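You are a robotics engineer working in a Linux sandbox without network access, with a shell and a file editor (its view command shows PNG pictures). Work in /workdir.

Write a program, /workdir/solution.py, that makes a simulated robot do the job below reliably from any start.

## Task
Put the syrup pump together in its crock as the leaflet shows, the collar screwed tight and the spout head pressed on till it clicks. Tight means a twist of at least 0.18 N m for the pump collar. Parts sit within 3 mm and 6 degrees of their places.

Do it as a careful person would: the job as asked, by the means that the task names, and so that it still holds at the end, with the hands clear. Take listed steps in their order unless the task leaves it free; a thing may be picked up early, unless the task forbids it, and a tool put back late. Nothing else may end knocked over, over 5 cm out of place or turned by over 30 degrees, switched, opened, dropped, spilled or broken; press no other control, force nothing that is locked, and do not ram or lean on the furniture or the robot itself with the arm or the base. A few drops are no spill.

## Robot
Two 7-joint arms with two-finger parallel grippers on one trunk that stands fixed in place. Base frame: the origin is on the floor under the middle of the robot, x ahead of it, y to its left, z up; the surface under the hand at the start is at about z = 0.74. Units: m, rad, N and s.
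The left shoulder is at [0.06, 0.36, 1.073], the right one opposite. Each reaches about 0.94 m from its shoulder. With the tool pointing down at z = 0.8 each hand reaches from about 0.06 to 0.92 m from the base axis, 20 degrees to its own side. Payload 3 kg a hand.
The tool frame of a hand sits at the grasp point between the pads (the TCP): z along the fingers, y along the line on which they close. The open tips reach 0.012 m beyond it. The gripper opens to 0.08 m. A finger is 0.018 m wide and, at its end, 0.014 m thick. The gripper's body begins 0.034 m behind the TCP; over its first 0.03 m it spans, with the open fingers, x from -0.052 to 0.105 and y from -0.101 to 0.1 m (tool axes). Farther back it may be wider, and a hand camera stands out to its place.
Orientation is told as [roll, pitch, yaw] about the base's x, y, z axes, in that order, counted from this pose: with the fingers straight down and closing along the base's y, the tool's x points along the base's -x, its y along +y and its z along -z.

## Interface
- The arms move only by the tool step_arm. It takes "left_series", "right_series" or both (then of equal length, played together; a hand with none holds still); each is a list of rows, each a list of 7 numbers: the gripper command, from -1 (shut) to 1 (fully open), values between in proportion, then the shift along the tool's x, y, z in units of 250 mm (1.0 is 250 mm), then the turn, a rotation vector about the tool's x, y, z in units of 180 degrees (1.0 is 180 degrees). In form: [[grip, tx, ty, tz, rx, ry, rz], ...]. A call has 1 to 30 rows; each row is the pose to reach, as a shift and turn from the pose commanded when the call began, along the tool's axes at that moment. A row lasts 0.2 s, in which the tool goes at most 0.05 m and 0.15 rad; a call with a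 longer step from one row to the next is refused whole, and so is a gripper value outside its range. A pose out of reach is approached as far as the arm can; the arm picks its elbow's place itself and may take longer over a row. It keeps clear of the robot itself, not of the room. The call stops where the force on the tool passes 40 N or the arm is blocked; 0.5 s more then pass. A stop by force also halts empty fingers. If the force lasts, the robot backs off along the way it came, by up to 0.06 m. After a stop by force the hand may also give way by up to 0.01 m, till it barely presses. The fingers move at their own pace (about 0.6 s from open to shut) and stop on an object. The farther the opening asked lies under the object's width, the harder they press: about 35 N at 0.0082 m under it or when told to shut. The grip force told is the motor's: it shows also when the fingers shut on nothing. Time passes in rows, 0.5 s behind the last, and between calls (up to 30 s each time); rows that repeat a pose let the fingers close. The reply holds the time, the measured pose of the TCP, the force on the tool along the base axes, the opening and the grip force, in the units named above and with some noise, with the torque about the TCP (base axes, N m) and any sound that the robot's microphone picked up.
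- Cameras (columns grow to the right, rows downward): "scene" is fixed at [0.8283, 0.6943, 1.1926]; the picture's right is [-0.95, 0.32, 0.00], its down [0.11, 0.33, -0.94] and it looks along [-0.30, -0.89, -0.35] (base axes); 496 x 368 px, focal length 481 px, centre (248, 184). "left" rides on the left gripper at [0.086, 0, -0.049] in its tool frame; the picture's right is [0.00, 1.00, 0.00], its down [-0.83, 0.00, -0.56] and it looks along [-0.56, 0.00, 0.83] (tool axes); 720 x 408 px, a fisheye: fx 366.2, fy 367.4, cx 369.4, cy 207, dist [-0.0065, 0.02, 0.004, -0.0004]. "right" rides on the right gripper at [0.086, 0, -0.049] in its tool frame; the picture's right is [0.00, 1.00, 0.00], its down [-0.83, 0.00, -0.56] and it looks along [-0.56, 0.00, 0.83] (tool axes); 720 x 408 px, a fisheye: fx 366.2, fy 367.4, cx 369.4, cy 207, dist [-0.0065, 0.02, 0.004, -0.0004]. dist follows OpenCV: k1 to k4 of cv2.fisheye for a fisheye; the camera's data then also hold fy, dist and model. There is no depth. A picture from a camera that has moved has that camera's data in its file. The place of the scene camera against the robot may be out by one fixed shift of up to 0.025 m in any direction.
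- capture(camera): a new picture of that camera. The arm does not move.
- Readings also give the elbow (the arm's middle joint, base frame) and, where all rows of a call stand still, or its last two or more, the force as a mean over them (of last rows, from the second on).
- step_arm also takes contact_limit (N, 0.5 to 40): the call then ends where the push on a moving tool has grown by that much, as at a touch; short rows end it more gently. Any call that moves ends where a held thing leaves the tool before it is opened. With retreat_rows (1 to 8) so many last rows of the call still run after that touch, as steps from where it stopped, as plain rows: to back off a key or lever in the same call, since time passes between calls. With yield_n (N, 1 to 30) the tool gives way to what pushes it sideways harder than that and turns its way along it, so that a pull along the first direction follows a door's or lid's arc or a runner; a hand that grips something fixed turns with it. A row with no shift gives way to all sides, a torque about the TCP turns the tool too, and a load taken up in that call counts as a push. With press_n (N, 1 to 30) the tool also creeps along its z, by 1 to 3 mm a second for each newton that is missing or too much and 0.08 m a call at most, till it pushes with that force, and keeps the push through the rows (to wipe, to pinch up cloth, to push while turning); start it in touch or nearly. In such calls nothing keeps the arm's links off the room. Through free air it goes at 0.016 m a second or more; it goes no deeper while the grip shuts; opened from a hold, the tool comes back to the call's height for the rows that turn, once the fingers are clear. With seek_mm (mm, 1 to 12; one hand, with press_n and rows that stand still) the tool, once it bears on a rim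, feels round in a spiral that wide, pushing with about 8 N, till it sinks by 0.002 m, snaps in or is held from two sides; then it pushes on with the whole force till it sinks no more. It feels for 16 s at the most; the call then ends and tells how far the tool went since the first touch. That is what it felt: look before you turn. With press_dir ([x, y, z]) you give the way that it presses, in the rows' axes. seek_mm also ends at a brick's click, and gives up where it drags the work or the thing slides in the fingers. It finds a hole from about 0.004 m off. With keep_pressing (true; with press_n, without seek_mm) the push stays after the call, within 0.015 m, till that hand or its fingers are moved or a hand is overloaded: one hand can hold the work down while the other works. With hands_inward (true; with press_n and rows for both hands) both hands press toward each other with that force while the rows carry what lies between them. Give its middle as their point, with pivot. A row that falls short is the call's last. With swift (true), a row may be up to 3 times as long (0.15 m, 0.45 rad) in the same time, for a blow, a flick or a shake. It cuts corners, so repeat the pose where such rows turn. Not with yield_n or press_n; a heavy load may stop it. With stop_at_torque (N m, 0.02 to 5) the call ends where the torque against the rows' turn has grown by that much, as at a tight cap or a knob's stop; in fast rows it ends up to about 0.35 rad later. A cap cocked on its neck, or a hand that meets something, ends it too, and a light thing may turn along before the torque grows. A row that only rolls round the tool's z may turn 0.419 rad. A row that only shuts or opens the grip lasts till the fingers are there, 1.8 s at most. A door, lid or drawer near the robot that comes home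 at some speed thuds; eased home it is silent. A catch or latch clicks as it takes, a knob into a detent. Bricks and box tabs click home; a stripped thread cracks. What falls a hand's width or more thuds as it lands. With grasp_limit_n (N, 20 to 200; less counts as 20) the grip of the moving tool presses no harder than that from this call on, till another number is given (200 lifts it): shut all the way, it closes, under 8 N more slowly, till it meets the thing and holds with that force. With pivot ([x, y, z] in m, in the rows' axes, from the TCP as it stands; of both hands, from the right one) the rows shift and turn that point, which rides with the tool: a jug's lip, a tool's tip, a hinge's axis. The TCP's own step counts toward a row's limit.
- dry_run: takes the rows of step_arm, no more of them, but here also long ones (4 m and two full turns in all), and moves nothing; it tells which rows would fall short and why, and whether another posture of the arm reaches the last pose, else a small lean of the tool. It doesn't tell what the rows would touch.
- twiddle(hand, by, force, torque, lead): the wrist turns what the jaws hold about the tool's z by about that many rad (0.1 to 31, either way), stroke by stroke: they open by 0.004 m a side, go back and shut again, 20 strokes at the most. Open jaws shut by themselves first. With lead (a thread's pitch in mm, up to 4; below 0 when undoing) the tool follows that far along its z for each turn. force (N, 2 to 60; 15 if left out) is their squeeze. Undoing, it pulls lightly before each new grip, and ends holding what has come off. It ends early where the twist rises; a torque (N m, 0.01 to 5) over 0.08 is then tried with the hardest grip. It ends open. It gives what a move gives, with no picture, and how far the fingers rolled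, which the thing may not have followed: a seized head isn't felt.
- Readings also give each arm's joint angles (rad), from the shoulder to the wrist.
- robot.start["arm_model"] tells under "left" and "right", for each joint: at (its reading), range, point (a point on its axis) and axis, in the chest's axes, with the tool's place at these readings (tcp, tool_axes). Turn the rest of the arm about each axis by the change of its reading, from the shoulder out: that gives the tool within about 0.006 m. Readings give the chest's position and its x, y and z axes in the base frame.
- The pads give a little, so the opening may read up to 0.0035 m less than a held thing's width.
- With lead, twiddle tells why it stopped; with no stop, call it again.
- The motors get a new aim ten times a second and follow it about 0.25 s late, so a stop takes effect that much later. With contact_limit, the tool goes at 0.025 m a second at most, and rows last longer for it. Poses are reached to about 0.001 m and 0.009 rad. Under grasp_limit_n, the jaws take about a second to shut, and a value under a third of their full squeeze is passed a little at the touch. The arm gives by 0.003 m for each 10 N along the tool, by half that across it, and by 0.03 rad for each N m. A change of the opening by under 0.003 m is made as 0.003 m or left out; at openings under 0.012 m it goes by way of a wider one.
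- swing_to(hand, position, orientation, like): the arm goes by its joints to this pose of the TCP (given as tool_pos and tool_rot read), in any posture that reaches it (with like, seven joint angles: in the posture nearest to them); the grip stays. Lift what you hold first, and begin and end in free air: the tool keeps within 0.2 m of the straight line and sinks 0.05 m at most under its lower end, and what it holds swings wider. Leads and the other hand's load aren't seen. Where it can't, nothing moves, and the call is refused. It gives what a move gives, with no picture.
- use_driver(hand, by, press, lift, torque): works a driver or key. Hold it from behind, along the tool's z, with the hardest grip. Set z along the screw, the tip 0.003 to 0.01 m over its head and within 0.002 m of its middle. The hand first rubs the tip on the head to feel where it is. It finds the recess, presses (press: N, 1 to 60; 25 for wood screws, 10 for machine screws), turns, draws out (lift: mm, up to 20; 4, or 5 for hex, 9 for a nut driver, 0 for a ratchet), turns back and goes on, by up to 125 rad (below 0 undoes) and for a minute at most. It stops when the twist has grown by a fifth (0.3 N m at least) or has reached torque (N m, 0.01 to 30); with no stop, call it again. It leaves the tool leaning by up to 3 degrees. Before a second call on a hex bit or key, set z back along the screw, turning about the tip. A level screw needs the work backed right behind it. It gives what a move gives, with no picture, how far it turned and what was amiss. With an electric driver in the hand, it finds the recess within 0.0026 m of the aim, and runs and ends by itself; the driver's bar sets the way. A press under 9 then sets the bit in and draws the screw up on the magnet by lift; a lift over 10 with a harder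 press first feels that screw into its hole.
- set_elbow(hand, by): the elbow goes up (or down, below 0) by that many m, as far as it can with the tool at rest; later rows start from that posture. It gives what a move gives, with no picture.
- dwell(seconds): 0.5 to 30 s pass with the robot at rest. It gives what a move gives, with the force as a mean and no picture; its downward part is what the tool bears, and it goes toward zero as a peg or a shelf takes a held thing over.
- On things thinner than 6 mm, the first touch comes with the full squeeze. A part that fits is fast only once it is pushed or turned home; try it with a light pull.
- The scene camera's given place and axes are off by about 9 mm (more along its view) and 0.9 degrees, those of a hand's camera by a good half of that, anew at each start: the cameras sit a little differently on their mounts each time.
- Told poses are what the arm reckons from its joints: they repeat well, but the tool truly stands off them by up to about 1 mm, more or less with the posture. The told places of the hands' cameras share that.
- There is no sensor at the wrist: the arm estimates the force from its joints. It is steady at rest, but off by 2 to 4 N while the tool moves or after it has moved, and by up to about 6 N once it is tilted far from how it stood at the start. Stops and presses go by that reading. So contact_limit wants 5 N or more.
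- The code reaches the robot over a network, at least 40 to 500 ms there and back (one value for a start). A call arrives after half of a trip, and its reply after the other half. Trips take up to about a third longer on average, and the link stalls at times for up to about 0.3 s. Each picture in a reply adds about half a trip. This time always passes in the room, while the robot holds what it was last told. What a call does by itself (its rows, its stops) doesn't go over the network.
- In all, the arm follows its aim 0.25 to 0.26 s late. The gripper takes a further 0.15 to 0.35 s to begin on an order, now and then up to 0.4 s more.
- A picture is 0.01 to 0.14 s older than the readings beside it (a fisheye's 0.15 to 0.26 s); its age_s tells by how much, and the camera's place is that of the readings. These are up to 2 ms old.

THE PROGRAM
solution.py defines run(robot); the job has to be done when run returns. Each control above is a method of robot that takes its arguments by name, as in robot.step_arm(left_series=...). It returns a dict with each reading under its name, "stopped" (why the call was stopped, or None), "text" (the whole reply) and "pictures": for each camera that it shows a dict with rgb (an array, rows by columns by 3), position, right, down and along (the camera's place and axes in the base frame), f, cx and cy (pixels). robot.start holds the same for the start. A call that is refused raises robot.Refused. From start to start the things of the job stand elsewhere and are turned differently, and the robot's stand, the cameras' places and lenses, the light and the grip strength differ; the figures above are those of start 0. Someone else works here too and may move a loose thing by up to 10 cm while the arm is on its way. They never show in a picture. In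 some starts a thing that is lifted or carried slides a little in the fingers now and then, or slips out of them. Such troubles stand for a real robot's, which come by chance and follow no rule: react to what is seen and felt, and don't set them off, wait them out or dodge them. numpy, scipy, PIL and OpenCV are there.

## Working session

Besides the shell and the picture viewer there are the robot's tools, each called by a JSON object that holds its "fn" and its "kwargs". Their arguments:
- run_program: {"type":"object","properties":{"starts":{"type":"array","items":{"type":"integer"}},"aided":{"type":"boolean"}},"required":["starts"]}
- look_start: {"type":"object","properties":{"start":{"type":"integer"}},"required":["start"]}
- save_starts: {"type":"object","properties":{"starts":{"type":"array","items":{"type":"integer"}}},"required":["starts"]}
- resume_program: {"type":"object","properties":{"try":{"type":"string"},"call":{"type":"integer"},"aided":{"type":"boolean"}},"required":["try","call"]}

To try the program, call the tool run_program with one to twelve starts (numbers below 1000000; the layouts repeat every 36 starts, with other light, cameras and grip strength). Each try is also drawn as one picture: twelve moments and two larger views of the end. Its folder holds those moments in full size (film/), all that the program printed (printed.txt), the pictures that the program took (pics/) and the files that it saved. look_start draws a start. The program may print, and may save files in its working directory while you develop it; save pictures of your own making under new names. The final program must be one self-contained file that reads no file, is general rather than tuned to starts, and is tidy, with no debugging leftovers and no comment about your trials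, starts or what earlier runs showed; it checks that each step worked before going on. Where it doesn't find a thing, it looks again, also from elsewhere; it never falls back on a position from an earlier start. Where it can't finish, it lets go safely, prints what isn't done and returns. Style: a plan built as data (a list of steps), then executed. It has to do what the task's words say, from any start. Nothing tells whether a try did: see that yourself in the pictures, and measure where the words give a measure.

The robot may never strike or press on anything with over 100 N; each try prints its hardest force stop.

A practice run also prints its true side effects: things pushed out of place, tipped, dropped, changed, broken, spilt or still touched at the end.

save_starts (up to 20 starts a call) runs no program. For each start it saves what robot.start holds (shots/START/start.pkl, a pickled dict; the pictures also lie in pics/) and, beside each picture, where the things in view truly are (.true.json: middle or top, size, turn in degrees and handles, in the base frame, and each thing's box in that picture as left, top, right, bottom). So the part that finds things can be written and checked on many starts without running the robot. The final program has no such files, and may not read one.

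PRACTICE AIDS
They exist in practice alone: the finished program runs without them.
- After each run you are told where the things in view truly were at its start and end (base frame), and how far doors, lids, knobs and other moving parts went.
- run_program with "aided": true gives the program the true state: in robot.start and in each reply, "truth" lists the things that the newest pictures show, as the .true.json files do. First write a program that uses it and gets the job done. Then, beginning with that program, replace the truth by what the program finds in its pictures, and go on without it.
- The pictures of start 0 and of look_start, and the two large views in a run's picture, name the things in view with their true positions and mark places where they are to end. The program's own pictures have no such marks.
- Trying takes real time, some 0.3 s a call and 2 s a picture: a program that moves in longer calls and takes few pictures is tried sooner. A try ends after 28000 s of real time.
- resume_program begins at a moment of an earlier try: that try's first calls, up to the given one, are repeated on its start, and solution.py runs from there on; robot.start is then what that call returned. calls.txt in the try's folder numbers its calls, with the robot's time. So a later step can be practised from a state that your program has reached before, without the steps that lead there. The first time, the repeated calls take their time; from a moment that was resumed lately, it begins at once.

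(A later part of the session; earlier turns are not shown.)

```bash
cd /workdir; cat src/20_space.py src/30_view.py src/40_shape.py
```

```text
# ---------------------------------------------------------------- room for the hand

# The hand without its fingers, as boxes in the tool frame: (x0, x1, y0, y1, z0, z1).
HAND_BOXES = [
    (-0.020, 0.020, -0.090, 0.090, -0.112, -0.034),  # body
    (-0.016, 0.016, -0.103, 0.103, -0.112, -0.038),  # its ends
    (-0.052, -0.020, -0.014, 0.014, -0.090, -0.041),  # box on its back
    (0.074, 0.099, -0.014, 0.014, -0.084, -0.049),  # camera
    (0.050, 0.110, -0.014, 0.014, -0.092, -0.064),  # its rear and its stalk
    (0.020, 0.050, -0.007, 0.007, -0.102, -0.079),
    (-0.046, 0.046, -0.046, 0.046, -0.280, -0.100),  # wrist
    (-0.028, 0.028, 0.030, 0.096, -0.155, -0.110),  # wrist's handle
]
ARM_RADIUS = 0.068


def hand_boxes(opening):
    half = opening / 2
    fingers = [(-0.009, 0.009, half, half + 0.015, -0.008, 0.012), (-0.011, 0.011, half + 0.004, half + 0.027, -0.034, -0.008)]
    fingers += [(x0, x1, -y1, -y0, z0, z1) for x0, x1, y0, y1, z0, z1 in fingers]
    return np.array(HAND_BOXES + fingers).reshape(-1, 3, 2)


def headroom(frame, opening):
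    """How far each box of the hand is over the table."""
    return frame[2, 3] + (hand_boxes(opening) * frame[2, :3, None]).min(2).sum(1) - TABLE_Z


def gaps(frame, joints, opening, points):
    """Each point's distance from hand and forearm; below zero inside them."""
    boxes, local = hand_boxes(opening), carry(inv(frame), points)
    result = np.ones(len(points))
    near = (np.abs(local[:, :2]) < 0.14).all(1) & (local[:, 2] < 0.04)
    outside = np.maximum(boxes[:, :, 0] - local[near, None], local[near, None] - boxes[:, :, 1])
    result[near] = (norm(np.maximum(outside, 0), axis=2) + np.minimum(outside.max(2), 0)).min(1)
    wrist, limb = joints[5], joints[3] - joints[5]
    along = np.clip((points - wrist) @ limb / (limb @ limb), 0, 1)
    return np.minimum(result, norm(points - wrist - along[:, None] * limb, axis=1) - ARM_RADIUS)


def columns(points):
    """The points, thinned, with the room under them filled: the hand comes from above."""
    filled = np.vstack([points - depth * UP for depth in np.arange(0, 0.3, 0.03)])
    filled = filled[filled[:, 2] > TABLE_Z + 0.002]
    return filled[np.unique((filled / [0.004, 0.004, 0.008]).astype(int), axis=0, return_index=True)[1]]


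def crowding(frame, joints, opening, solid, clutter):
    """Zero with room to spare, about 2 where the hand grazes something, and more where it would hit it.

    Solid points are exact; clutter has some stray points, so it counts by their number.
    """
    least = min(gaps(frame, joints, opening, solid).min(initial=1), headroom(frame, opening)[:len(HAND_BOXES)].min())
    return 2.5 * np.exp(-least / 0.003) + 0.3 * np.exp(-np.maximum(gaps(frame, joints, opening, clutter), -0.002) / 0.003).sum()
# ---------------------------------------------------------------- pictures


def sample(image, pixels):
    """The image's values at pixels of any array shape; zero outside it."""
    flat = pixels.reshape(-1, 2).astype(np.float32)
    padded = np.pad(flat, ((0, -len(flat) % 256 or 256), (0, 0))).reshape(-1, 256, 2)
    values = cv2.remap(image, padded, None, cv2.INTER_LINEAR)
    return values.reshape(-1, *image.shape[2:])[:len(flat)].reshape(pixels.shape[:-1] + image.shape[2:])


class View:
    """A picture of a hand's fisheye camera."""

    def __init__(self, picture, arm):
        self.arm = arm
        self.hand = arm.frame
        self.told = frame_with(picture["position"], [picture[axis] for axis in ("right", "down", "along")])
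        self.focal = np.array([picture["f"], picture["fy"]])
        self.middle = np.array([picture["cx"], picture["cy"]])
        self.bend = [*picture["dist"][::-1], 1.0]
        self.rgb = picture["rgb"]
        self.open = np.zeros(self.rgb.shape[:2], np.uint8)
        self.open[4:-4, 4:-4] = 1
        for box in hand_boxes(arm.opening)[len(HAND_BOXES):]:
            corners = np.stack(np.meshgrid(*[np.linspace(low - 0.001, high + 0.001, 3) for low, high in box]), -1)
            self.cover(carry(self.hand, corners.reshape(-1, 3)))

    @property
    def frame(self):
        return self.told @ self.arm.mount

    def lens(self, points):
        """Pixels of points given in the camera's frame."""
        across = np.hypot(points[..., 0], points[..., 1]) + 1e-12
        angle = np.arctan2(across, points[..., 2])
        return points[..., :2] * (angle * np.polyval(self.bend, angle ** 2) / across)[..., None] * self.focal + self.middle

    def project(self, points):
        return self.lens(carry(inv(self.frame), points))

    def cover(self, points):
        """Marks the hull of these points as hidden."""
        cv2.fillConvexPoly(self.open, cv2.convexHull(self.project(points).round().astype(np.int32)), 0)

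    def without(self, bodies):
        """The same view with these bodies hidden."""
        rest = copy(self)
        rest.open = self.open.copy()
        for body in bodies:
            rest.cover(body.surface())
        rest.open = cv2.erode(rest.open, None, iterations=2)
        return rest

    def shows(self, pixels):
        return sample(self.open, pixels) > 0

    @cached_property
    def smooth(self):
        return cv2.GaussianBlur(self.rgb.astype(np.float32), (0, 0), 0.7)

    @cached_property
    def grain(self):
        """The colour gradient, per pixel, that noise alone makes."""
        return float(np.percentile(norm(np.gradient(self.smooth, axis=1), axis=2), 50)) + 0.3

    @cached_property
    def edges(self):
        """At each pixel the edge's strength (0 to 1) times the cosine and sine of twice its normal's angle."""
        along_x, along_y = (cv2.Sobel(self.smooth, cv2.CV_32F, k, 1 - k, scale=1 / 8) for k in (1, 0))
        xx, yy, xy = (along_x ** 2).sum(2), (along_y ** 2).sum(2), (along_x * along_y).sum(2)
        return np.dstack([xx - yy, 2 * xy]) * (self.open / (xx + yy + (4 * self.grain) ** 2))[..., None]

    @cached_property
    def colours(self):
        """Hue, saturation and value, with the table as white."""
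        pale = self.smooth[::4, ::4].reshape(-1, 3)
        pale = pale[pale.min(1) >= min(0.7, np.percentile(pale.min(1) / (pale.max(1) + 1), 80)) * pale.max(1)]
        pale = pale[pale[:, 1] >= np.median(pale[:, 1])] + 1
        white = np.median(pale / pale[:, 1:2], axis=0) * np.median(pale[:, 1])
        return cv2.cvtColor(self.smooth / white, cv2.COLOR_RGB2HSV)


class Patch:
    """A square of the table, cut into cells."""

    def __init__(self, middle, half, cell):
        self.cell, self.count = cell, 6 * int(np.ceil(half / cell / 3))
        fine = (np.arange(self.count) - (self.count - 1) / 2) * cell
        self.points, self.coarse = (
            np.stack([*np.meshgrid(middle[0] + steps, middle[1] + steps), np.full((len(steps),) * 2, TABLE_Z)], -1)
            for steps in (fine, fine.reshape(-1, 6).mean(1)))

    def seen_in(self, view, image, height):
        """The image as it falls on the cells at this height over the table, and which cells the view shows."""
        pixels = cv2.resize(view.project(self.coarse + height * UP).astype(np.float32), (self.count,) * 2)
        return cv2.remap(image, pixels, None, cv2.INTER_LINEAR), cv2.remap(view.open, pixels, None, cv2.INTER_NEAREST)
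# ---------------------------------------------------------------- shapes and their outlines


def circle(count):
    angles = np.linspace(0, 2 * np.pi, count, endpoint=False)
    return np.column_stack([np.cos(angles), np.sin(angles), 0 * angles])


class Lathe:
    """A round solid. Its profile lists (radius, height) in mm, from the bottom up the outside and down the inside.

    Only the corners listed in creases show as lines on the solid; the others show where they bound it.
    """

    def __init__(self, *profile, creases=(), seat=np.eye(4)):
        self.profile = np.array(profile, float) / 1000
        self.creases, self.seat = creases, seat

    @cached_property
    def surface(self):
        rings = []
        for start, end in zip(self.profile, self.profile[1:]):
            for radius, height in np.linspace(start, end, int(norm(end - start) / 0.005) + 2):
                rings.append(radius * circle(int(2 * np.pi * radius / 0.005) + 4) + height * UP)
        return np.vstack(rings)

    def hides(self, points, eye):
        """Whether the solid lies between the points and the eye, all in its own frame."""
        rays = unit(eye - points)
        slope = np.where(np.abs(rays[:, 2:]) < 1e-4, 1e-4, rays[:, 2:])
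        (radius, height), (widen, rise) = self.profile[:-1].T, np.diff(self.profile, axis=0).T
        start, pace = (height - points[:, 2:]) / slope, rise / slope
        first = points[:, None, :2] + start[..., None] * rays[:, None, :2]
        drift = pace[..., None] * rays[:, None, :2]
        a = (drift ** 2).sum(2) - widen ** 2 + 1e-15
        b = (first * drift).sum(2) - radius * widen
        c = (first ** 2).sum(2) - radius ** 2
        root = np.sqrt(np.maximum(b * b - a * c, 0))
        shares = np.stack([-b - root, -b + root]) / a
        return ((root > 0) & (shares >= 0) & (shares <= 1) & (start + shares * pace > 0.0007)).any((0, 2))

    def outline(self, eye, spacing):
        """Points and tangents of the rims, and of the lines where the sides turn away from the eye."""
        points, tangents = [], []
        sides = np.diff(self.profile, axis=0)
        for k, (radius, height) in enumerate(self.profile[:-1]):
            if radius > 0:
                outward = circle(int(np.clip(2 * np.pi * radius / spacing, 16, 120)))
                facing = [rise * (outward @ eye - radius) > widen * (eye[2] - height) for widen, rise in sides[[k - 1, k]]]
                outward = outward[(facing[0] != facing[1]) | (k in self.creases)]
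                points.append(radius * outward + height * UP)
                tangents.append(np.cross(UP, outward))
        for (r0, z0), (r1, z1) in zip(self.profile, self.profile[1:]):
            cosine = (r0 + (r1 - r0) * (eye[2] - z0) / (z1 - z0)) / (np.hypot(*eye[:2]) + 1e-9) if z1 > z0 else 2
            if abs(cosine) < 1:
                count = int(np.clip(round(np.hypot(r1 - r0, z1 - z0) / spacing), 1, 30))
                shares = (np.arange(count)[:, None] + 0.5) / count
                for angle in np.arctan2(eye[1], eye[0]) + np.array([-1, 1]) * np.arccos(cosine):
                    low, high = (np.array([r * np.cos(angle), r * np.sin(angle), z]) for r, z in ((r0, z0), (r1, z1)))
                    points.append(low + shares * (high - low))
                    tangents.append(np.tile(unit(high - low), (count, 1)))
        return np.vstack(points or [np.zeros((0, 3))]), np.vstack(tangents or [np.zeros((0, 3))])


class Sphere(Lathe):
    def __init__(self, radius):
        super().__init__(*[(radius * np.sin(angle), radius - radius * np.cos(angle)) for angle in np.linspace(0, np.pi, 9)])
        self.radius = radius / 1000

    def outline(self, eye, spacing):
        toward = unit(eye - self.radius * UP)
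        outward = Rotation.align_vectors(toward, UP)[0].apply(circle(24))
        return self.radius * (UP + outward), np.cross(toward, outward)


@dataclass
class Body:
    """A thing made of lathes, and its frame, whose origin is the middle of its foot."""
    lathes: tuple
    frame: np.ndarray

    @property
    def foot(self):
        return self.frame[:3, 3]

    def at(self, frame):
        return Body(self.lathes, frame)

    def surface(self):
        return np.vstack([carry(self.frame @ lathe.seat, lathe.surface) for lathe in self.lathes])

    def hides(self, points, eye):
        hidden = np.zeros(len(points), bool)
        for lathe in self.lathes:
            inward = inv(self.frame @ lathe.seat)
            hidden |= lathe.hides(carry(inward, points), carry(inward, eye))
        return hidden

    def outline(self, view, others=()):
        """The visible outline: points in the body's frame, their pixels, and the normals there in the picture."""
        eye = view.frame[:3, 3]
        spacing = 3 * norm(eye - self.foot) / view.focal[0]
        points, tangents = [], []
        for lathe in self.lathes:
            own = lathe.outline(carry(inv(self.frame @ lathe.seat), eye), spacing)
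            points.append(carry(lathe.seat, own[0]))
            tangents.append(own[1] @ lathe.seat[:3, :3].T)
        points, tangents = np.vstack(points), np.vstack(tangents)
        placed = carry(self.frame, points)
        pixels = view.project(placed)
        along = unit(view.project(carry(self.frame, points + 1e-4 * tangents)) - pixels)
        seen = view.shows(pixels)
        for body in (self, *others):
            seen[seen] = ~body.hides(placed[seen], eye)
        return points[seen], pixels[seen], along[seen, ::-1] * [1, -1]


def edge_match(view, pixels, normals, blur=0.0):
    """How well the picture has edges (0 to 1) at these pixels across these normals."""
    edges = cv2.GaussianBlur(view.edges, (0, 0), blur) if blur else view.edges
    doubled = np.stack([normals[..., 0] ** 2 - normals[..., 1] ** 2, 2 * normals[..., 0] * normals[..., 1]], -1)
    return (sample(edges, pixels) * doubled).sum(-1)


def nearest_edges(view, pixels, normals, reach):
    """How far along each normal the best edge within reach lies, in pixels, and how clear it is (0 to 1)."""
    steps = np.arange(-reach - 1, reach + 1.1, 0.5)
    sideways = normals[:, None, None, ::-1] * [-1, 1] * np.array([-1, 0, 1])[:, None]
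    colours = sample(view.smooth, pixels[:, None, None] + steps[:, None, None] * normals[:, None, None] + sideways).mean(2)
    slope = norm(colours[:, 2:] - colours[:, :-2], axis=2)
    before, here, after = slope[:, :-2], slope[:, 1:-1], slope[:, 2:]
    clear = here ** 2 / (here ** 2 + (4 * view.grain) ** 2) * ((here >= before) & (here > after))
    best = (clear * np.sqrt(here) / (1 + 2 * (steps[2:-2] / reach) ** 2)).argmax(1)
    pick = np.arange(len(pixels)), best
    bend = np.minimum(before[pick] - 2 * here[pick] + after[pick], -1e-6)
    return steps[2:-2][best] + np.clip(0.25 * (before[pick] - after[pick]) / bend, -0.5, 0.5), clear[pick]


def fit_edges(views, arrange, spread, reaches, others=()):
    """Finds the numbers for which the outline lies on the pictures' edges.

    arrange(numbers) returns the body and may also set a camera's mount; spread tells how far from zero each number
    is likely to be. Returns the body and the share of its outline that has an edge.
    """
    numbers, share = np.zeros(len(spread)), 0.0
    for reach in reaches:
        body = arrange(numbers * spread)
        marks, weights = [], []
        for view in views:
            points, pixels, normals = body.outline(view, others)
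            offsets, clear = nearest_edges(view, pixels, normals, reach)
            marks.append((view, points, pixels + offsets[:, None] * normals, normals))
            weights.append(clear)
        weights = np.concatenate(weights)
        if len(weights) < 8:
            return body, 0.0

        def misses(trial):
            frame = arrange(trial * spread).frame
            return np.concatenate([((view.project(carry(frame, points)) - found) * normals).sum(1) for view, points, found, normals in marks])

        miss = misses(numbers)
        slopes = np.column_stack([(misses(numbers + 1e-3 * one) - miss) * 1e3 for one in np.eye(len(spread))])
        change = np.zeros(len(spread))
        for scale in np.geomspace(reach, max(reach / 5, 0.4), 6):
            trust = weights / (1 + ((miss + slopes @ change) / scale) ** 2) ** 2
            change = -np.linalg.solve(slopes.T * trust @ slopes + np.eye(len(spread)), slopes.T * trust @ miss + numbers)
        numbers = numbers + change
        share = float(np.mean(weights * (np.abs(miss + slopes @ change) < 1.0)))
    return arrange(numbers * spread), share


def slide_to_edges(views, body, ways, within, others=()):
    """Tries shifts of the body along two ways, up to within m, and returns it at the one that suits the edges best."""
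    pixel = min(norm(view.frame[:3, 3] - body.foot) / view.focal[0] for view in views)
    step = max(pixel, within / 16)
    steps = np.arange(-within, within + step / 2, step)
    shifts = np.stack(np.meshgrid(steps, steps), -1).reshape(-1, 2)
    total = np.zeros(len(shifts))
    for view in views:
        points, pixels, normals = body.outline(view, others)
        placed = carry(body.frame, points)
        moves = np.stack([(view.project(placed + 1e-3 * way) - pixels) * 1e3 for way in ways])
        total += edge_match(view, pixels + np.tensordot(shifts, moves, 1), normals, 0.5 * step / pixel).sum(1)
    return body.at(frame_of(shifts[total.argmax()] @ ways) @ body.frame)
```

```bash
cd /workdir; cat src/50_parts.py src/55_find.py src/57_room.py src/60_plan.py src/65_grasp.py
```

```text
# ---------------------------------------------------------------- the things of the job


def tinted(hue, spread, least, most=1.5):
    """Rates each pixel from 0 to 1: how near it is to this hue, with a saturation from least to most."""
    def rate(view):
        hues, saturations, _ = cv2.split(view.colours)
        off = np.abs((hues - hue + 180) % 360 - 180)
        return ramp(off, 2 * spread, spread) * ramp(saturations, 0.6 * least, least) * ramp(saturations, most + 0.1, most)
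    return rate


def dark(most):
    """Rates each pixel from 0 to 1: how near it is to a grey no lighter than most."""
    def rate(view):
        _, saturations, values = cv2.split(view.colours)
        return ramp(values, most + 0.15, most) * ramp(saturations * values, 0.09, 0.05)
    return rate


def glittering(view):
    """Rates each pixel from 0 to 1: how grey the picture is around it, and how busy in all directions."""
    _, saturations, values = cv2.split(view.colours)
    along_x, along_y = (cv2.Sobel(np.log(values + 0.1), cv2.CV_32F, k, 1 - k, scale=1 / 8) for k in (1, 0))
    xx, yy, xy, tint, light = (cv2.GaussianBlur(image, (0, 0), 2) for image in (
        along_x ** 2, along_y ** 2, along_x * along_y, saturations * values, values))
    busy = np.sqrt(np.maximum((xx + yy) / 2 - np.hypot((xx - yy) / 2, xy), 0))
    return ramp(busy, 0.012, 0.04) * ramp(tint, 0.12, 0.07) * ramp(light, 0.25, 0.4)


@dataclass(frozen=True)
class Kind:
    name: str
    lathes: tuple
    colour: object  # rates the pixels of a view
    spot: tuple  # the level discs or rings where that colour shows: inner radius, outer radius, heights
    stand: float = 0.0  # how far over the table it waits


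CROCK = Kind("crock", (Lathe((0, 0), (51, 0), (56, 6), (56, 102), (52, 110), (23.4, 120), (23.4, 138), (21.25, 138),
                             (21.25, 135), (17, 135), (17, 113), (0, 113), creases=(4, 7, 9)),),
             tinted(42, 7, 0.18, 0.45), (0.028, 0.052, 0.112))
SEAL = Kind("neck seal", (Lathe((16.2, 0), (20.4, 0), (20.4, 5.7), (16.2, 5.7), (16.2, 0), creases=(2, 3)),),
            tinted(4, 6, 0.4), (0.0165, 0.0205, 0.004), stand=0.016)
BARREL = Kind("barrel", (Lathe((0, 0), (5.5, 0), (5.5, 13), (15, 17), (16, 22), (16, 108), (22.5, 108), (22.5, 111), (21.5, 112),
                               (14.5, 112), (13.3, 110.7), (13.3, 40), (0, 40), creases=(8, 10)),),
              dark(0.25), (0, 0.012, 0.111))
BALL = Kind("ball", (Sphere(8),), tinted(223, 10, 0.4), (0, 0.007, 0.008))
SPRING = Kind("spring", (Lathe((0, 0), (11.7, 1), (11.7, 49), (0, 50)),), glittering, (0, 0.010, 0.012, 0.027, 0.042))
PLUNGER = Kind("plunger", (Lathe((0, 0), (12.5, 0), (12.5, 14), (5.9, 14), (5.9, 66.5), (4, 67), (4, 78), (3, 79), (0, 79), creases=(2,)),),
               tinted(44, 6, 0.6), (0, 0.006, 0.015, 0.04, 0.065))
COLLAR = Kind("collar", (Lathe((24, 0), (27.5, 0), (27.5, 23.6), (6.5, 23.6), (6.5, 20), (24, 20), (24, 0), creases=(2, 3)),),
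              dark(0.5), (0.008, 0.027, 0.02))
RING = Kind("portion ring", (Lathe((7, 0), (13, 0), (13, 14.7), (7, 14.7), (7, 0), creases=(2, 3)),),
            tinted(127, 10, 0.3), (0.007, 0.013, 0.012))
SPOUT = Kind("spout head", (Lathe((0, 0), (16, 0), (16, 26), (18, 26.5), (14.8, 31), (0, 31), creases=(4,)),
                            Lathe((0, 17), (4, 18), (4, 61), (0, 65), seat=frame_of((0, 0, 0.019), (0, np.pi / 2, 0)))),
             tinted(19, 6, 0.28), (0, 0.017, 0.025))
# ---------------------------------------------------------------- finding things


def colour_map(views, kind, patch, heights):
    """For each cell, how much of the kind's colour the views see there at these heights."""
    total, count = np.zeros((2, patch.count, patch.count), np.float32)
    for view in views:
        image = kind.colour(view)
        for height in heights:
            rates, shown = patch.seen_in(view, image, height)
            total += rates * shown
            count += shown
    return total / np.maximum(count, len(heights) * min(len(views), 2))


def likely_spots(views, kind, patch, count=8):
    """The places where the kind's colour shows in the kind's size, each with a rating from 0 to 1."""
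    inner, outer, *heights = kind.spot
    steps = np.arange(-int((outer + 0.016) / patch.cell), int((outer + 0.016) / patch.cell) + 1) * patch.cell
    radii = np.hypot(*np.meshgrid(steps, steps))
    inside = (radii >= inner) & (radii <= outer)
    outside = (radii > outer + 0.005) & (radii < outer + 0.016) | (radii < inner - 0.005)
    ratings = cv2.filter2D(colour_map(views, kind, patch, kind.stand + np.array(heights)), -1, inside / inside.sum() - outside / outside.sum())
    peaks = (ratings == cv2.dilate(ratings, inside.astype(np.uint8) | (radii < inner + 0.006))) & (ratings > 0.12)
    order = np.argsort(-ratings[peaks])[:count]
    return list(zip(patch.points[peaks][order] + kind.stand * UP, ratings[peaks][order]))


def best_views(views, body, others, count=6):
    """The views that show most of the body's outline."""
    middle = body.surface().mean(0)
    views = [view for view in views if view.shows(view.project(middle))]
    lengths = [len(body.outline(view, others)[0]) / norm(view.frame[:3, 3] - middle) for view in views]
    return [views[k] for k in np.argsort(lengths)[::-1][:count] if lengths[k] > 0]


def outline_match(views, body, others=()):
    """How well the pictures' edges follow the body's outline, from 0 to 1."""
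    matches = np.concatenate([edge_match(view, *body.outline(view, others)[1:]) for view in views])
    return float(matches.sum() / max(len(matches), 12))


def turned_to_colour(views, kind, body):
    """The spout head, turned about its axis so that its tube lies where the views see its colour."""
    angles = np.arange(0, 2 * np.pi, 0.02)
    tube = carry(kind.lathes[1].seat, np.linspace(0.024, 0.06, 8)[:, None] * UP)
    frames = [body.frame @ frame_of(turn=angle * UP) for angle in angles]
    points = np.array([carry(frame, tube) for frame in frames])
    ratings = sum(sample(kind.colour(view) * view.open, view.project(points)).mean(1) for view in views)
    return body.at(frames[ndimage.gaussian_filter1d(ratings, 3, mode="wrap").argmax()])


def settle(views, kind, body, within, others=()):
    """The standing body, shifted on its support by up to within m so that it suits the views."""
    head = slide_to_edges(views, Body(body.lathes[:1], body.frame), np.eye(3)[:2], within, others)
    body = body.at(head.frame)
    if kind is SPOUT:
        body = turned_to_colour(views, kind, body)
    spread = np.array([0.002, 0.002, 0.05 if kind is SPOUT else 0.0])
    return fit_edges(views, lambda n: body.at(body.frame @ frame_of((n[0], n[1], 0), n[2] * UP)), spread, (3, 2, 2), others)[0]


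def search(views, kind, patch, others=()):
    """The places where the kind may stand, best first, each as a rating from 0 to 1 and a body."""
    found = []
    for foot, rating in likely_spots(views, kind, patch):
        body = Body(kind.lathes, frame_of(foot))
        near = best_views(views, body, others)
        if near:
            body = settle(near, kind, body, 0.008, others)
            found.append((float(rating), outline_match(near, body, others), body))
    return sorted(found, key=lambda entry: -entry[0] * entry[1])
# ---------------------------------------------------------------- what else is on the table


def agreed_edges(views, patch):
    """The points over the patch at which the views see the same edge, and how well they agree (0 to 1)."""
    images = [np.log(view.smooth.mean(2) + 20) for view in views]
    points, scores = [], []
    for height in np.arange(0, 0.28, 0.004):
        total = np.zeros((2, patch.count, patch.count), np.float32)
        count = total[0] + 5
        for view, image in zip(views, images):
            level, shown = patch.seen_in(view, image, height)
            shown = cv2.erode(shown, None)
            slope = np.array([cv2.Sobel(level, cv2.CV_32F, k, 1 - k, scale=1 / 8) for k in (1, 0)])
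            total += slope * (shown / np.sqrt((slope ** 2).sum(0) + 0.015 ** 2))
            count += shown
        score = cv2.GaussianBlur((total ** 2).sum(0) / count ** 2, (0, 0), 0.8)
        if height == 0:
            score *= 1.15  # soft shadows suit any height; give them to the table
        points.append(patch.points[score > 0.17] + height * UP)
        scores.append(score[score > 0.17])
    return np.vstack(points), np.concatenate(scores)


def standing_points(views, patch):
    """Points on whatever stands on the patch: the best edge along each line of sight, in lumps that reach the table."""
    points, scores = agreed_edges(views, patch)
    wins, seen = np.zeros((2, len(points)))
    for view in views:
        pixels = view.project(points)
        shown = view.shows(pixels)
        cells = tuple(pixels[shown].round().astype(int).T[::-1])
        best = np.zeros(view.open.shape, np.float32)
        np.maximum.at(best, cells, scores[shown])
        wins[shown] += scores[shown] >= 0.93 * cv2.dilate(best, None)[cells]
        seen += shown
    points = points[(wins >= np.maximum(0.55 * seen, 4)) & (points[:, 2] > TABLE_Z + 0.002)]
    cells = ((points - patch.points[0, 0]) / [0.012, 0.012, 0.02]).astype(int).T
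    filled = np.zeros(cells.max(1, initial=0) + 1)
    filled[tuple(cells)] = 1
    lumps = ndimage.label(filled, np.ones((3, 3, 3)))[0][tuple(cells)]
    return points[np.isin(lumps, lumps[points[:, 2] < TABLE_Z + 0.06]) & (np.bincount(lumps)[lumps] >= 25)]


def box(back, front, half, height):
    """Points on the rim of a box's top, and all over that top."""
    along, across = np.meshgrid(np.linspace(back, front, int((front - back) / 0.004)), np.linspace(-half, half, int(half / 0.002)))
    top = np.dstack([along, across, np.full_like(along, height)])
    return np.vstack([top[0, ::2], top[-1, ::2], top[::2, 0], top[::2, -1]]), top.reshape(-1, 3)


# The stands that the parts dry on, as boxes. The block's origin is under its high end, the rest's under the seal's post.
BLOCK = (box(-0.03, 0.03, 0.03, 0.05), box(0.03, 0.14, 0.03, 0.018))
REST = (box(-0.092, -0.032, 0.025, 0.015), box(-0.032, 0.028, 0.025, 0.005))


def locate_stand(stand, points, origins):
    """The frame, at one of these origins, in which the stand's rims lie best on the points; None if they don't."""
    cell = np.array([0.002, 0.002, 0.004])
    corner = np.append(origins.min(0)[:2] - 0.16, TABLE_Z) - cell / 2
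    shape = np.append((np.ptp(origins, axis=0)[:2] + 0.32) // cell[:2], 16).astype(int)
    volume = np.histogramdd((points - corner) / cell, shape, [(0, count) for count in shape])[0]
    volume = np.tanh(3 * ndimage.gaussian_filter(volume, (1, 1, 0.5)))
    rims = np.vstack([rim for rim, _ in stand])

    def best(feet, yaws, order):
        ratings = np.array([ndimage.map_coordinates(volume, ((feet[:, None] + carry(frame_of(turn=yaw * UP), rims) - corner) / cell - 0.5).T,
                                                    order=order).mean(0) for yaw in yaws])
        turn, place = np.unravel_index(ratings.argmax(), ratings.shape)
        return feet[place], yaws[turn], ratings.max()

    foot, yaw, _ = best(origins, np.arange(0, 2 * np.pi, 0.06), 0)
    foot, yaw, rating = best(Patch(foot, 0.004, 0.0007).points.reshape(-1, 3), yaw + np.linspace(-0.08, 0.08, 17), 1)
    return frame_of(foot, yaw * UP), rating
# ---------------------------------------------------------------- the plan


@dataclass(frozen=True)
class Step:
    """How one part is fitted. Heights and widths are in m."""
    kind: Kind
    tips: float  # the fingertips' height over the part's foot
    gape: float  # the jaws' opening around the part
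    width: float  # their opening when they hold it
    seat: float  # the part's foot over the crock's, when it is home
    short: float  # how far over its seat the part is when the hand has lowered it
    finish: str  # "drop", "set down", "screw" or "press"
    soft: bool = False


PLAN = [
    Step(SEAL, tips=0.001, gape=0.058, width=0.018, seat=0.135, short=0.0025, finish="set down", soft=True),
    Step(BARREL, tips=0.1035, gape=0.066, width=0.0445, seat=0.0335, short=0.0015, finish="set down"),
    Step(BALL, tips=0.0025, gape=0.032, width=0.0146, seat=0.055, short=0.091, finish="drop"),
    Step(SPRING, tips=0.038, gape=0.042, width=0.0232, seat=0.060, short=0.050, finish="drop"),
    Step(PLUNGER, tips=0.054, gape=0.036, width=0.011, seat=0.110, short=0.0007, finish="set down"),
    Step(COLLAR, tips=0.0175, gape=0.076, width=0.054, seat=0.1274, short=0.009, finish="screw"),
    Step(RING, tips=0.003, gape=0.044, width=0.0254, seat=0.151, short=0.0, finish="set down"),
    Step(SPOUT, tips=0.0105, gape=0.056, width=0.0342, seat=0.177, short=0.0087, finish="press"),
]
# ---------------------------------------------------------------- choosing a grasp

SPINS = np.arange(48) * np.pi / 24
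LEANS = np.arange(-9, 12) * 0.1
HOVER = 0.09


def grips(step):
    """Tool frames in the part's frame, for each spin about its axis and each lean about the jaws' line."""
    return np.array([[hand_frame((step.tips + 0.012 * np.cos(lean) + 0.009 * abs(np.sin(lean))) * UP, spin, lean)
                      for lean in LEANS] for spin in SPINS])


class Approaches:
    """A table of tool frames that an arm might come down to, and how awkward each is."""

    def __init__(self, arm, frames, opening, obstacles):
        self.frames, self.opening = frames, opening
        flat, shape = frames.reshape(-1, 4, 4), frames.shape[:2]
        angles, slack = arm.chain.solve(flat)
        slack = np.minimum(slack, arm.chain.solve(raised(flat, HOVER), angles)[1] + 0.05)
        strain = 2 * ramp(slack, 0.5, 0.15) ** 2 + 0.5 * norm(flat[:, :2, 3] - arm.shoulder[:2], axis=1) + 0.2 * np.abs(angles[:, 4])
        self.strain = np.where(slack > 0.15, strain, np.inf).reshape(shape)
        self.angles, self.joints = angles.reshape(*shape, 7), arm.chain.place(angles)[0].reshape(*shape, 7, 3)
        self.obstacles = [points[norm(points[:, :2] - flat[0, :2, 3], axis=1) < 0.4] for points in obstacles]

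    def crowding(self, index):
        return crowding(self.frames[index], self.joints[index], self.opening, *self.obstacles)


def cheapest(costs, extra):
    """The index with the least sum of its cost and extra(index), which is slow to work out; and that sum."""
    best, least = None, np.inf
    for index in zip(*np.unravel_index(np.argsort(costs, axis=None), costs.shape)):
        if costs[index] >= least:
            break
        total = costs[index] + extra(index)
        if total < least:
            best, least = index, total
    return best, least


@dataclass
class Grasp:
    cost: float
    arm: Arm
    held: np.ndarray  # the part's frame in the tool frame
    spin: float  # the part's turn against its seat
    taking_posture: np.ndarray
    putting_posture: np.ndarray


def best_grasp(arm, step, body, seat, obstacles, failed):
    """The arm's least awkward way to take the body and bring it to its seat, unlike the tool frames that failed."""
    table = grips(step)
    take = Approaches(arm, body.frame @ table, step.gape, obstacles)
    put = Approaches(arm, raised(seat, step.short) @ table, step.gape, obstacles)
    costs = take.strain + np.abs(LEANS) * (3 if step.finish in ("screw", "press") else 1)
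    for frame in failed:
        costs = costs + 4 * ramp(norm(take.frames[..., :3, :] - frame[:3], axis=(2, 3)), 0.8, 0.2)
    if step.kind is SPOUT:
        beside_tube = np.where(np.abs(np.sin(SPINS)) < 0.65, np.sin(SPINS) ** 2 + 0.3 * (np.cos(SPINS) > 0), np.inf)
        taking, cost = cheapest(costs + put.strain + beside_tube[:, None], lambda index: take.crowding(index) + put.crowding(index))
        putting = taking
    else:
        taking, cost = cheapest(costs + put.strain.min(0), take.crowding)
        putting = taking and cheapest(np.where(LEANS == LEANS[taking[1]], put.strain, np.inf), put.crowding)[0]
    return taking and Grasp(cost, arm, inv(table[taking]), SPINS[putting[0]] - SPINS[taking[0]], take.angles[taking], put.angles[putting])
```

```bash
cd /workdir; cat dev/mk.sh; cat dev/off.py; cat dev/t1.py; cat dev/t7.py; cat dev/t15.py; cat dev/t20.py; ls dev runs
```

```text
#!/bin/bash
cd /workdir; python3 - "$@" <<'P'
import sys
open('solution.py','w').write('\n\n'.join(open(f).read() for f in sys.argv[1:]))
P
python3 -m py_compile solution.py
"""offline harness: execs the src modules, loads saved views"""
import glob,pickle,sys,time
for f in sorted(glob.glob('/workdir/src/[0-6]*.py')): exec(compile(open(f).read(),f,'exec'))
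np.set_printoptions(precision=4,suppress=True,linewidth=200)
cv2.setNumThreads(1)
class FakeLink:
    def __init__(s,k=0): s.readings=pickle.load(open(f'/workdir/shots/{k}/start.pkl','rb'))
def FakeArm(side): return Arm(FakeLink(),side)
def mkview(d,arms):
    h=d['hand']; a=arms[h]; p=d['pose'] if 'pose' in d else np.array([*d['pos'],*d['rot']]); a.link.readings.update({h+'_tool_pos':p[:3],h+'_tool_rot':p[3:],h+'_opening':d['w']}); v=View(d['pic'],a); v.tag=d.get('tag'); v.p=p; v.w=d['w']; v.d=d; return v
def load(s):
    D=pickle.load(open(sorted(glob.glob(f'/workdir/runs/*_start{s}/data.pkl'))[-1],'rb')); arms={h:FakeArm(h) for h in('left','right')}
    return [mkview(d,arms) for d in D['views']],arms,D['T']
STARTS=[2,5,6,7,8,12,13,18,22,24,32,34]
def overlay(view,bodies,size=300,zoom=None,others=()):
    P=np.vstack([b.outline(view,[o for o in (*bodies,*others) if o is not b])[1] for b in bodies])
    if not len(P): return np.zeros((size,size,3),'u1')
    c=(P.min(0)+P.max(0))/2; z=zoom or size/(np.ptp(P,axis=0).max()+16)
    M=np.array([[-z,0,size/2+z*c[0]],[0,-z,size/2+z*c[1]]])
    im=cv2.warpAffine(view.rgb,M,(size,size),flags=cv2.INTER_CUBIC)
    for p in P@M[:,:2].T+M[:,2]: cv2.circle(im,(int(p[0]*16),int(p[1]*16)),14,(255,0,255),-1,cv2.LINE_AA,4)
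    return im
def show(ims,n=4,name='a'):
    ims=list(ims); ims+= [np.zeros_like(ims[0])]*(-len(ims)%n)
    cv2.imwrite(f'/workdir/pics/{name}.png',np.vstack([np.hstack(ims[i:i+n]) for i in range(0,len(ims),n)])[...,::-1])
def loadc(s):
    V,arms,T=load(s); M=pickle.load(open('/workdir/dev/mounts.pkl','rb'))[s]
    for h in arms: arms[h].mount=M[0][h]
    return V,arms,T
def tomo(items,rr,zr,res=0.25,nang=72):
    r=np.arange(rr[0],rr[1],res)/1e3; z=np.arange(zr[1],zr[0],-res)/1e3; acc=np.zeros((len(z),len(r))); cnt=acc+1e-3
    an=np.linspace(0,2*np.pi,nang,endpoint=False); U=np.stack([np.cos(an),np.sin(an),0*an],-1); Tn=np.stack([-np.sin(an),np.cos(an),0*an],-1)
    for v,fr in items:
        P=carry(fr,r[None,:,None,None]*U+z[:,None,None,None]*UP); p=v.project(P); t=unit(v.project(P[::4,::4]+1e-4*Tn@fr[:3,:3].T)-p[::4,::4]); t=np.repeat(np.repeat(t,4,0),4,1)[:len(z),:len(r)]
        n=t[...,::-1]*[1,-1]; g=[np.linalg.norm(sample(v.smooth,p+(k+.5)*n)-sample(v.smooth,p+(k-.5)*n),axis=-1) for k in(-1.5,0,1.5)]
        e=(g[1]-0.5*(g[0]+g[2]))/(np.maximum(np.maximum(g[0],g[2]),g[1])+4*v.grain); ok=v.shows(p); acc+=(e*ok).sum(-1); cnt+=ok.sum(-1)
    return acc/cnt,r*1e3,z*1e3
def tomo_img(a,r,z,zoom=2,peaks=True):
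    from scipy.ndimage import maximum_filter
    im=cv2.applyColorMap(np.clip(a/a.max()*255,0,255).astype('u1'),cv2.COLORMAP_INFERNO)[...,::-1]; im=np.ascontiguousarray(cv2.resize(im,None,fx=zoom,fy=zoom))
    pk=np.argwhere((a==maximum_filter(a,7))&(a>0.25*a.max())); pk=sorted(pk,key=lambda p:-a[p[0],p[1]])[:10]
    print([(float(round(r[j],2)),float(round(z[i],2)),float(round(a[i,j],2))) for i,j in pk])
    for i,j in pk: cv2.putText(im,f'{r[j]:.1f},{z[i]:.1f}',(int(j*zoom)+4,int(i*zoom)),0,0.38,(0,255,255))
    return im
KN={'syrup crock':CROCK,'neck seal':SEAL,'pump barrel':BARREL,'valve ball':BALL,'pump spring':SPRING,'pump plunger':PLUNGER,'portion ring':RING,'pump collar':COLLAR,'spout head':SPOUT}
def true_body(T,n):
    t=T[n]; P=np.array([*t['centre'][:2],0.756 if n=='neck seal' else 0.74]); d=np.radians(t['yaw']-90)
    if n=='spout head': P=P-0.028*np.array([np.cos(d),np.sin(d),0])
    return Body(KN[n].lathes,frame_of(P,(0,0,d)))
exec(open('/workdir/dev/off.py').read())
M=pickle.load(open('/workdir/dev/mounts.pkl','rb')); E={}
for s in STARTS[int(sys.argv[1])::2]+[21,29,11][int(sys.argv[1])::2]:
    V,arms,T=load(s); V=V[:26]
    for h,a in arms.items():
      cal=[v for v in V if v.arm is a and v.tag=='calib']; sur=[v for v in V if v.arm is a and v.tag in('survey','first')]; b0=true_body(T,'syrup crock'); b0=b0.at(frame_of([.003,-.003,0])@b0.frame)
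      for name,vs in (('cal6',cal),('high+sur',cal[:3]+sur),('all',cal+sur),('low+sur',cal[3:]+sur)):
        def arrange(n):
            a.mount=frame_of(n[2:5],n[5:]); return b0.at(frame_of([n[0],n[1],0])@b0.frame)
        b,sh=fit_edges(vs,arrange,np.array([.01,.01]+[.004]*3+[.008]*3)/3,(24,16,10,6,4,2,2))
        v=cal[4]; Q=carry(v.hand,np.array([[0,0,0.0],[0,0,0.06],[0,0,0.12]])); q=carry(inv(v.told@M[s][0][h]),Q); e=(carry(v.frame,q)-Q)@v.hand[:3,:3]
        E.setdefault(name,[]).append(np.r_[e.ravel()*1e3,sh])
for k,e in E.items(): print(k,'\n',np.mean(e,0).round(2),'\n',np.std(e,0).round(2),'\n',np.abs(e).max(0).round(2))
exec(open('/workdir/dev/off.py').read())
import os
for s in map(int,sys.argv[1:]):
    V,arms,T=loadc(s); V=V[:26]; crock=true_body(T,'syrup crock'); patch=Patch(crock.foot,0.42,0.002); t0=time.time(); out=[]
    for n,k in KN.items():
        if k is CROCK or (os.environ.get("K") and k.name not in os.environ["K"]): continue
        F=search(V,k,patch,(crock,)); tb=true_body(T,n); e=[np.linalg.norm(b.foot-tb.foot)*1e3 for *_,b in F]
        tr=[f for f,d in zip(F,e) if d<8][:1]; fa=[f for f,d in zip(F,e) if d>=8][:1]
        out.append(f"{k.name[-4:]} "+(f"{tr[0][0]*100:.0f}/{tr[0][1]*100:.0f} e{min(e):.1f}" if tr else 'MISS')+(f" ({fa[0][0]*100:.0f}/{fa[0][1]*100:.0f})" if fa else '')+('' if e and e[0]<8 else ' BAD'))
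    print(s,' | '.join(out),f'{time.time()-t0:.0f}s',flush=True)
exec(open('/workdir/dev/off.py').read())
sys.path.insert(0,'/workdir'); from tab import truth
def true_clutter(T):
    P=[]
    for n,t in T.items():
        if n in KN: continue
        sx,sy,sz=t['size']; g=np.stack(np.meshgrid(np.linspace(-sx/2,sx/2,int(sx/.004)+2),np.linspace(-sy/2,sy/2,int(sy/.004)+2)),-1).reshape(-1,2); z=np.full(len(g),sz)
        if 'leaflet' in n: z=sz*np.clip((g[:,1]+sy/2)/0.13,0,1)
        if 'valve rest' in n: z=np.where(g[:,0]>0,0.005,0.015)
        if 'block' in n: z=np.where(g[:,0]<-0.025,0.05,0.018)
        P.append([*t['centre'][:2],t['foot_top_z'][0]]+Rotation.from_euler('z',t['yaw'],degrees=True).apply(np.column_stack([g,z])))
    return np.vstack(P)
def apart(points,bodies):
    return points[cKDTree(np.vstack([b.surface() for b in bodies])).query(points)[0]>0.006]
def choose_grasp(arms,*a): return min([g for g in (best_grasp(arm,*a) for arm in arms) if g],key=lambda g:g.cost)
if __name__=='__main__':
  for s in map(int,sys.argv[1:]):
    T=truth(s); have=glob.glob(f'/tmp/ob{s}.pkl')
    if have:
        V,arms,T=loadc(s); C=standing_points(V[:26],Patch(true_body(T,'syrup crock').foot,0.48,0.0025))
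    arms=[FakeArm('left'),FakeArm('right')]; B={k:true_body(T,n) for n,k in KN.items()}; TC=true_clutter(T); C=apart(C,B.values()) if have else TC; out=[]; t0=time.time()
    for st in PLAN:
        b=B.pop(st.kind); S=np.vstack([o.surface() for o in B.values()]); g=choose_grasp(arms,st,b,raised(B[CROCK].frame,st.seat),(columns(S),columns(C)),[]); g.taking=b.frame@inv(g.held)
        q,sl=g.arm.chain.solve(g.taking[None]); gap=gaps(g.taking,g.arm.chain.place(q)[0][0],st.gape,columns(np.vstack([S,TC]))).min()
        out.append(f"{st.kind.name[-4:]} {g.arm.side[0]} c{g.cost:.1f} g{gap*1e3:.0f}"+(f" t{np.degrees(np.arccos(-g.taking[2,2])):.0f}" if g.taking[2,2]>-.999 else ''))
    print(s,'*' if have else ' ',' | '.join(out),f'{time.time()-t0:.0f}s',flush=True)
exec(open('/workdir/dev/t12.py').read().split("if __name__")[0])
ims=[]
for s in map(int,sys.argv[2:]):
    V,arms,T=loadc(s); B={k:true_body(T,n) for n,k in KN.items()}; patch=Patch(B[CROCK].foot,0.48,0.0025); P=standing_points([v.without(B.values()) for v in V[:26]],patch); t0=time.time(); out=[]
    hi=P[np.abs(P[:,2]-0.79)<0.003]; O=Patch(B[CROCK].foot,0.48,0.004).points.reshape(-1,3); O=O[cKDTree(hi[:,:2]).query(O[:,:2],distance_upper_bound=0.03)[0]<0.022]; keep=np.ones(len(P),bool); S=[b.surface() for b in B.values()]
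    for n,st,org,off in(('drying block',BLOCK,O,-0.055),('valve rest',REST,(B[SEAL].foot-0.016*UP)[None],0.032)):
        f,r=locate_stand(st,P,org); S.append(carry(f,np.vstack([t for _,t in st])))
        if n in T:
            t=T[n]; tf=frame_of([*t['centre'][:2],0.74],np.radians(t['yaw'])*UP)@frame_of([off,0,0]); d=difference(tf,f); out.append(f'{n} {r:.2f} {(d[0]@tf[:3,:3]*1e3).round(1)[:2]} {np.degrees(d[1][2]):.1f}')
        else: out.append(f'{n} {r:.2f} {f[:2,3]}')
    print(s,*out,f'{time.time()-t0:.1f}s',len(O),sep=' | '); P=P[cKDTree(np.vstack(S)[:,:2]).query(P[:,:2])[0]>0.018]; ims.append(draw(P,T,k=480,half=0.42))
pickle.dump(ims,open('/tmp/ims'+sys.argv[1],'wb'))
dev:
aid.py
base0.py
base1.py
c1.py
c2.py
cam.py
dsheet.py
e1.py
e2.py
e3.py
e4.py
e5.py
e6.py
e7.py
e8.py
e9.py
lay.py
mk.sh
mounts.pkl
off.py
sh.py
shapes.py
sheet.py
sift.py
t1.py
t10.py
t11.py
t12.py
t13.py
t14.py
t15.py
t16.py
t17.py
t18.py
t19.py
t2.py
t20.py
t3.py
t4.py
t5.py
t6.py
t7.py
t8.py
t9.py
take.py
true.py

runs:
002_start1
004_start4
005_start4
006_start4
007_start4
008_start4
009_start4
010_start0
011_start0
012_start0
013_start27
013_start7
014_start27
015_start27
016_start27
017_start27
018_start27
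019_start27
020_start27
021_start27
022_start0
022_start32
023_start12
023_start13
023_start18
023_start2
023_start22
023_start24
023_start32
023_start34
023_start5
023_start6
023_start7
023_start8
024_start11
024_start21
024_start29
025_start29
026_start4
027_start24
028_start24
029_start24
```

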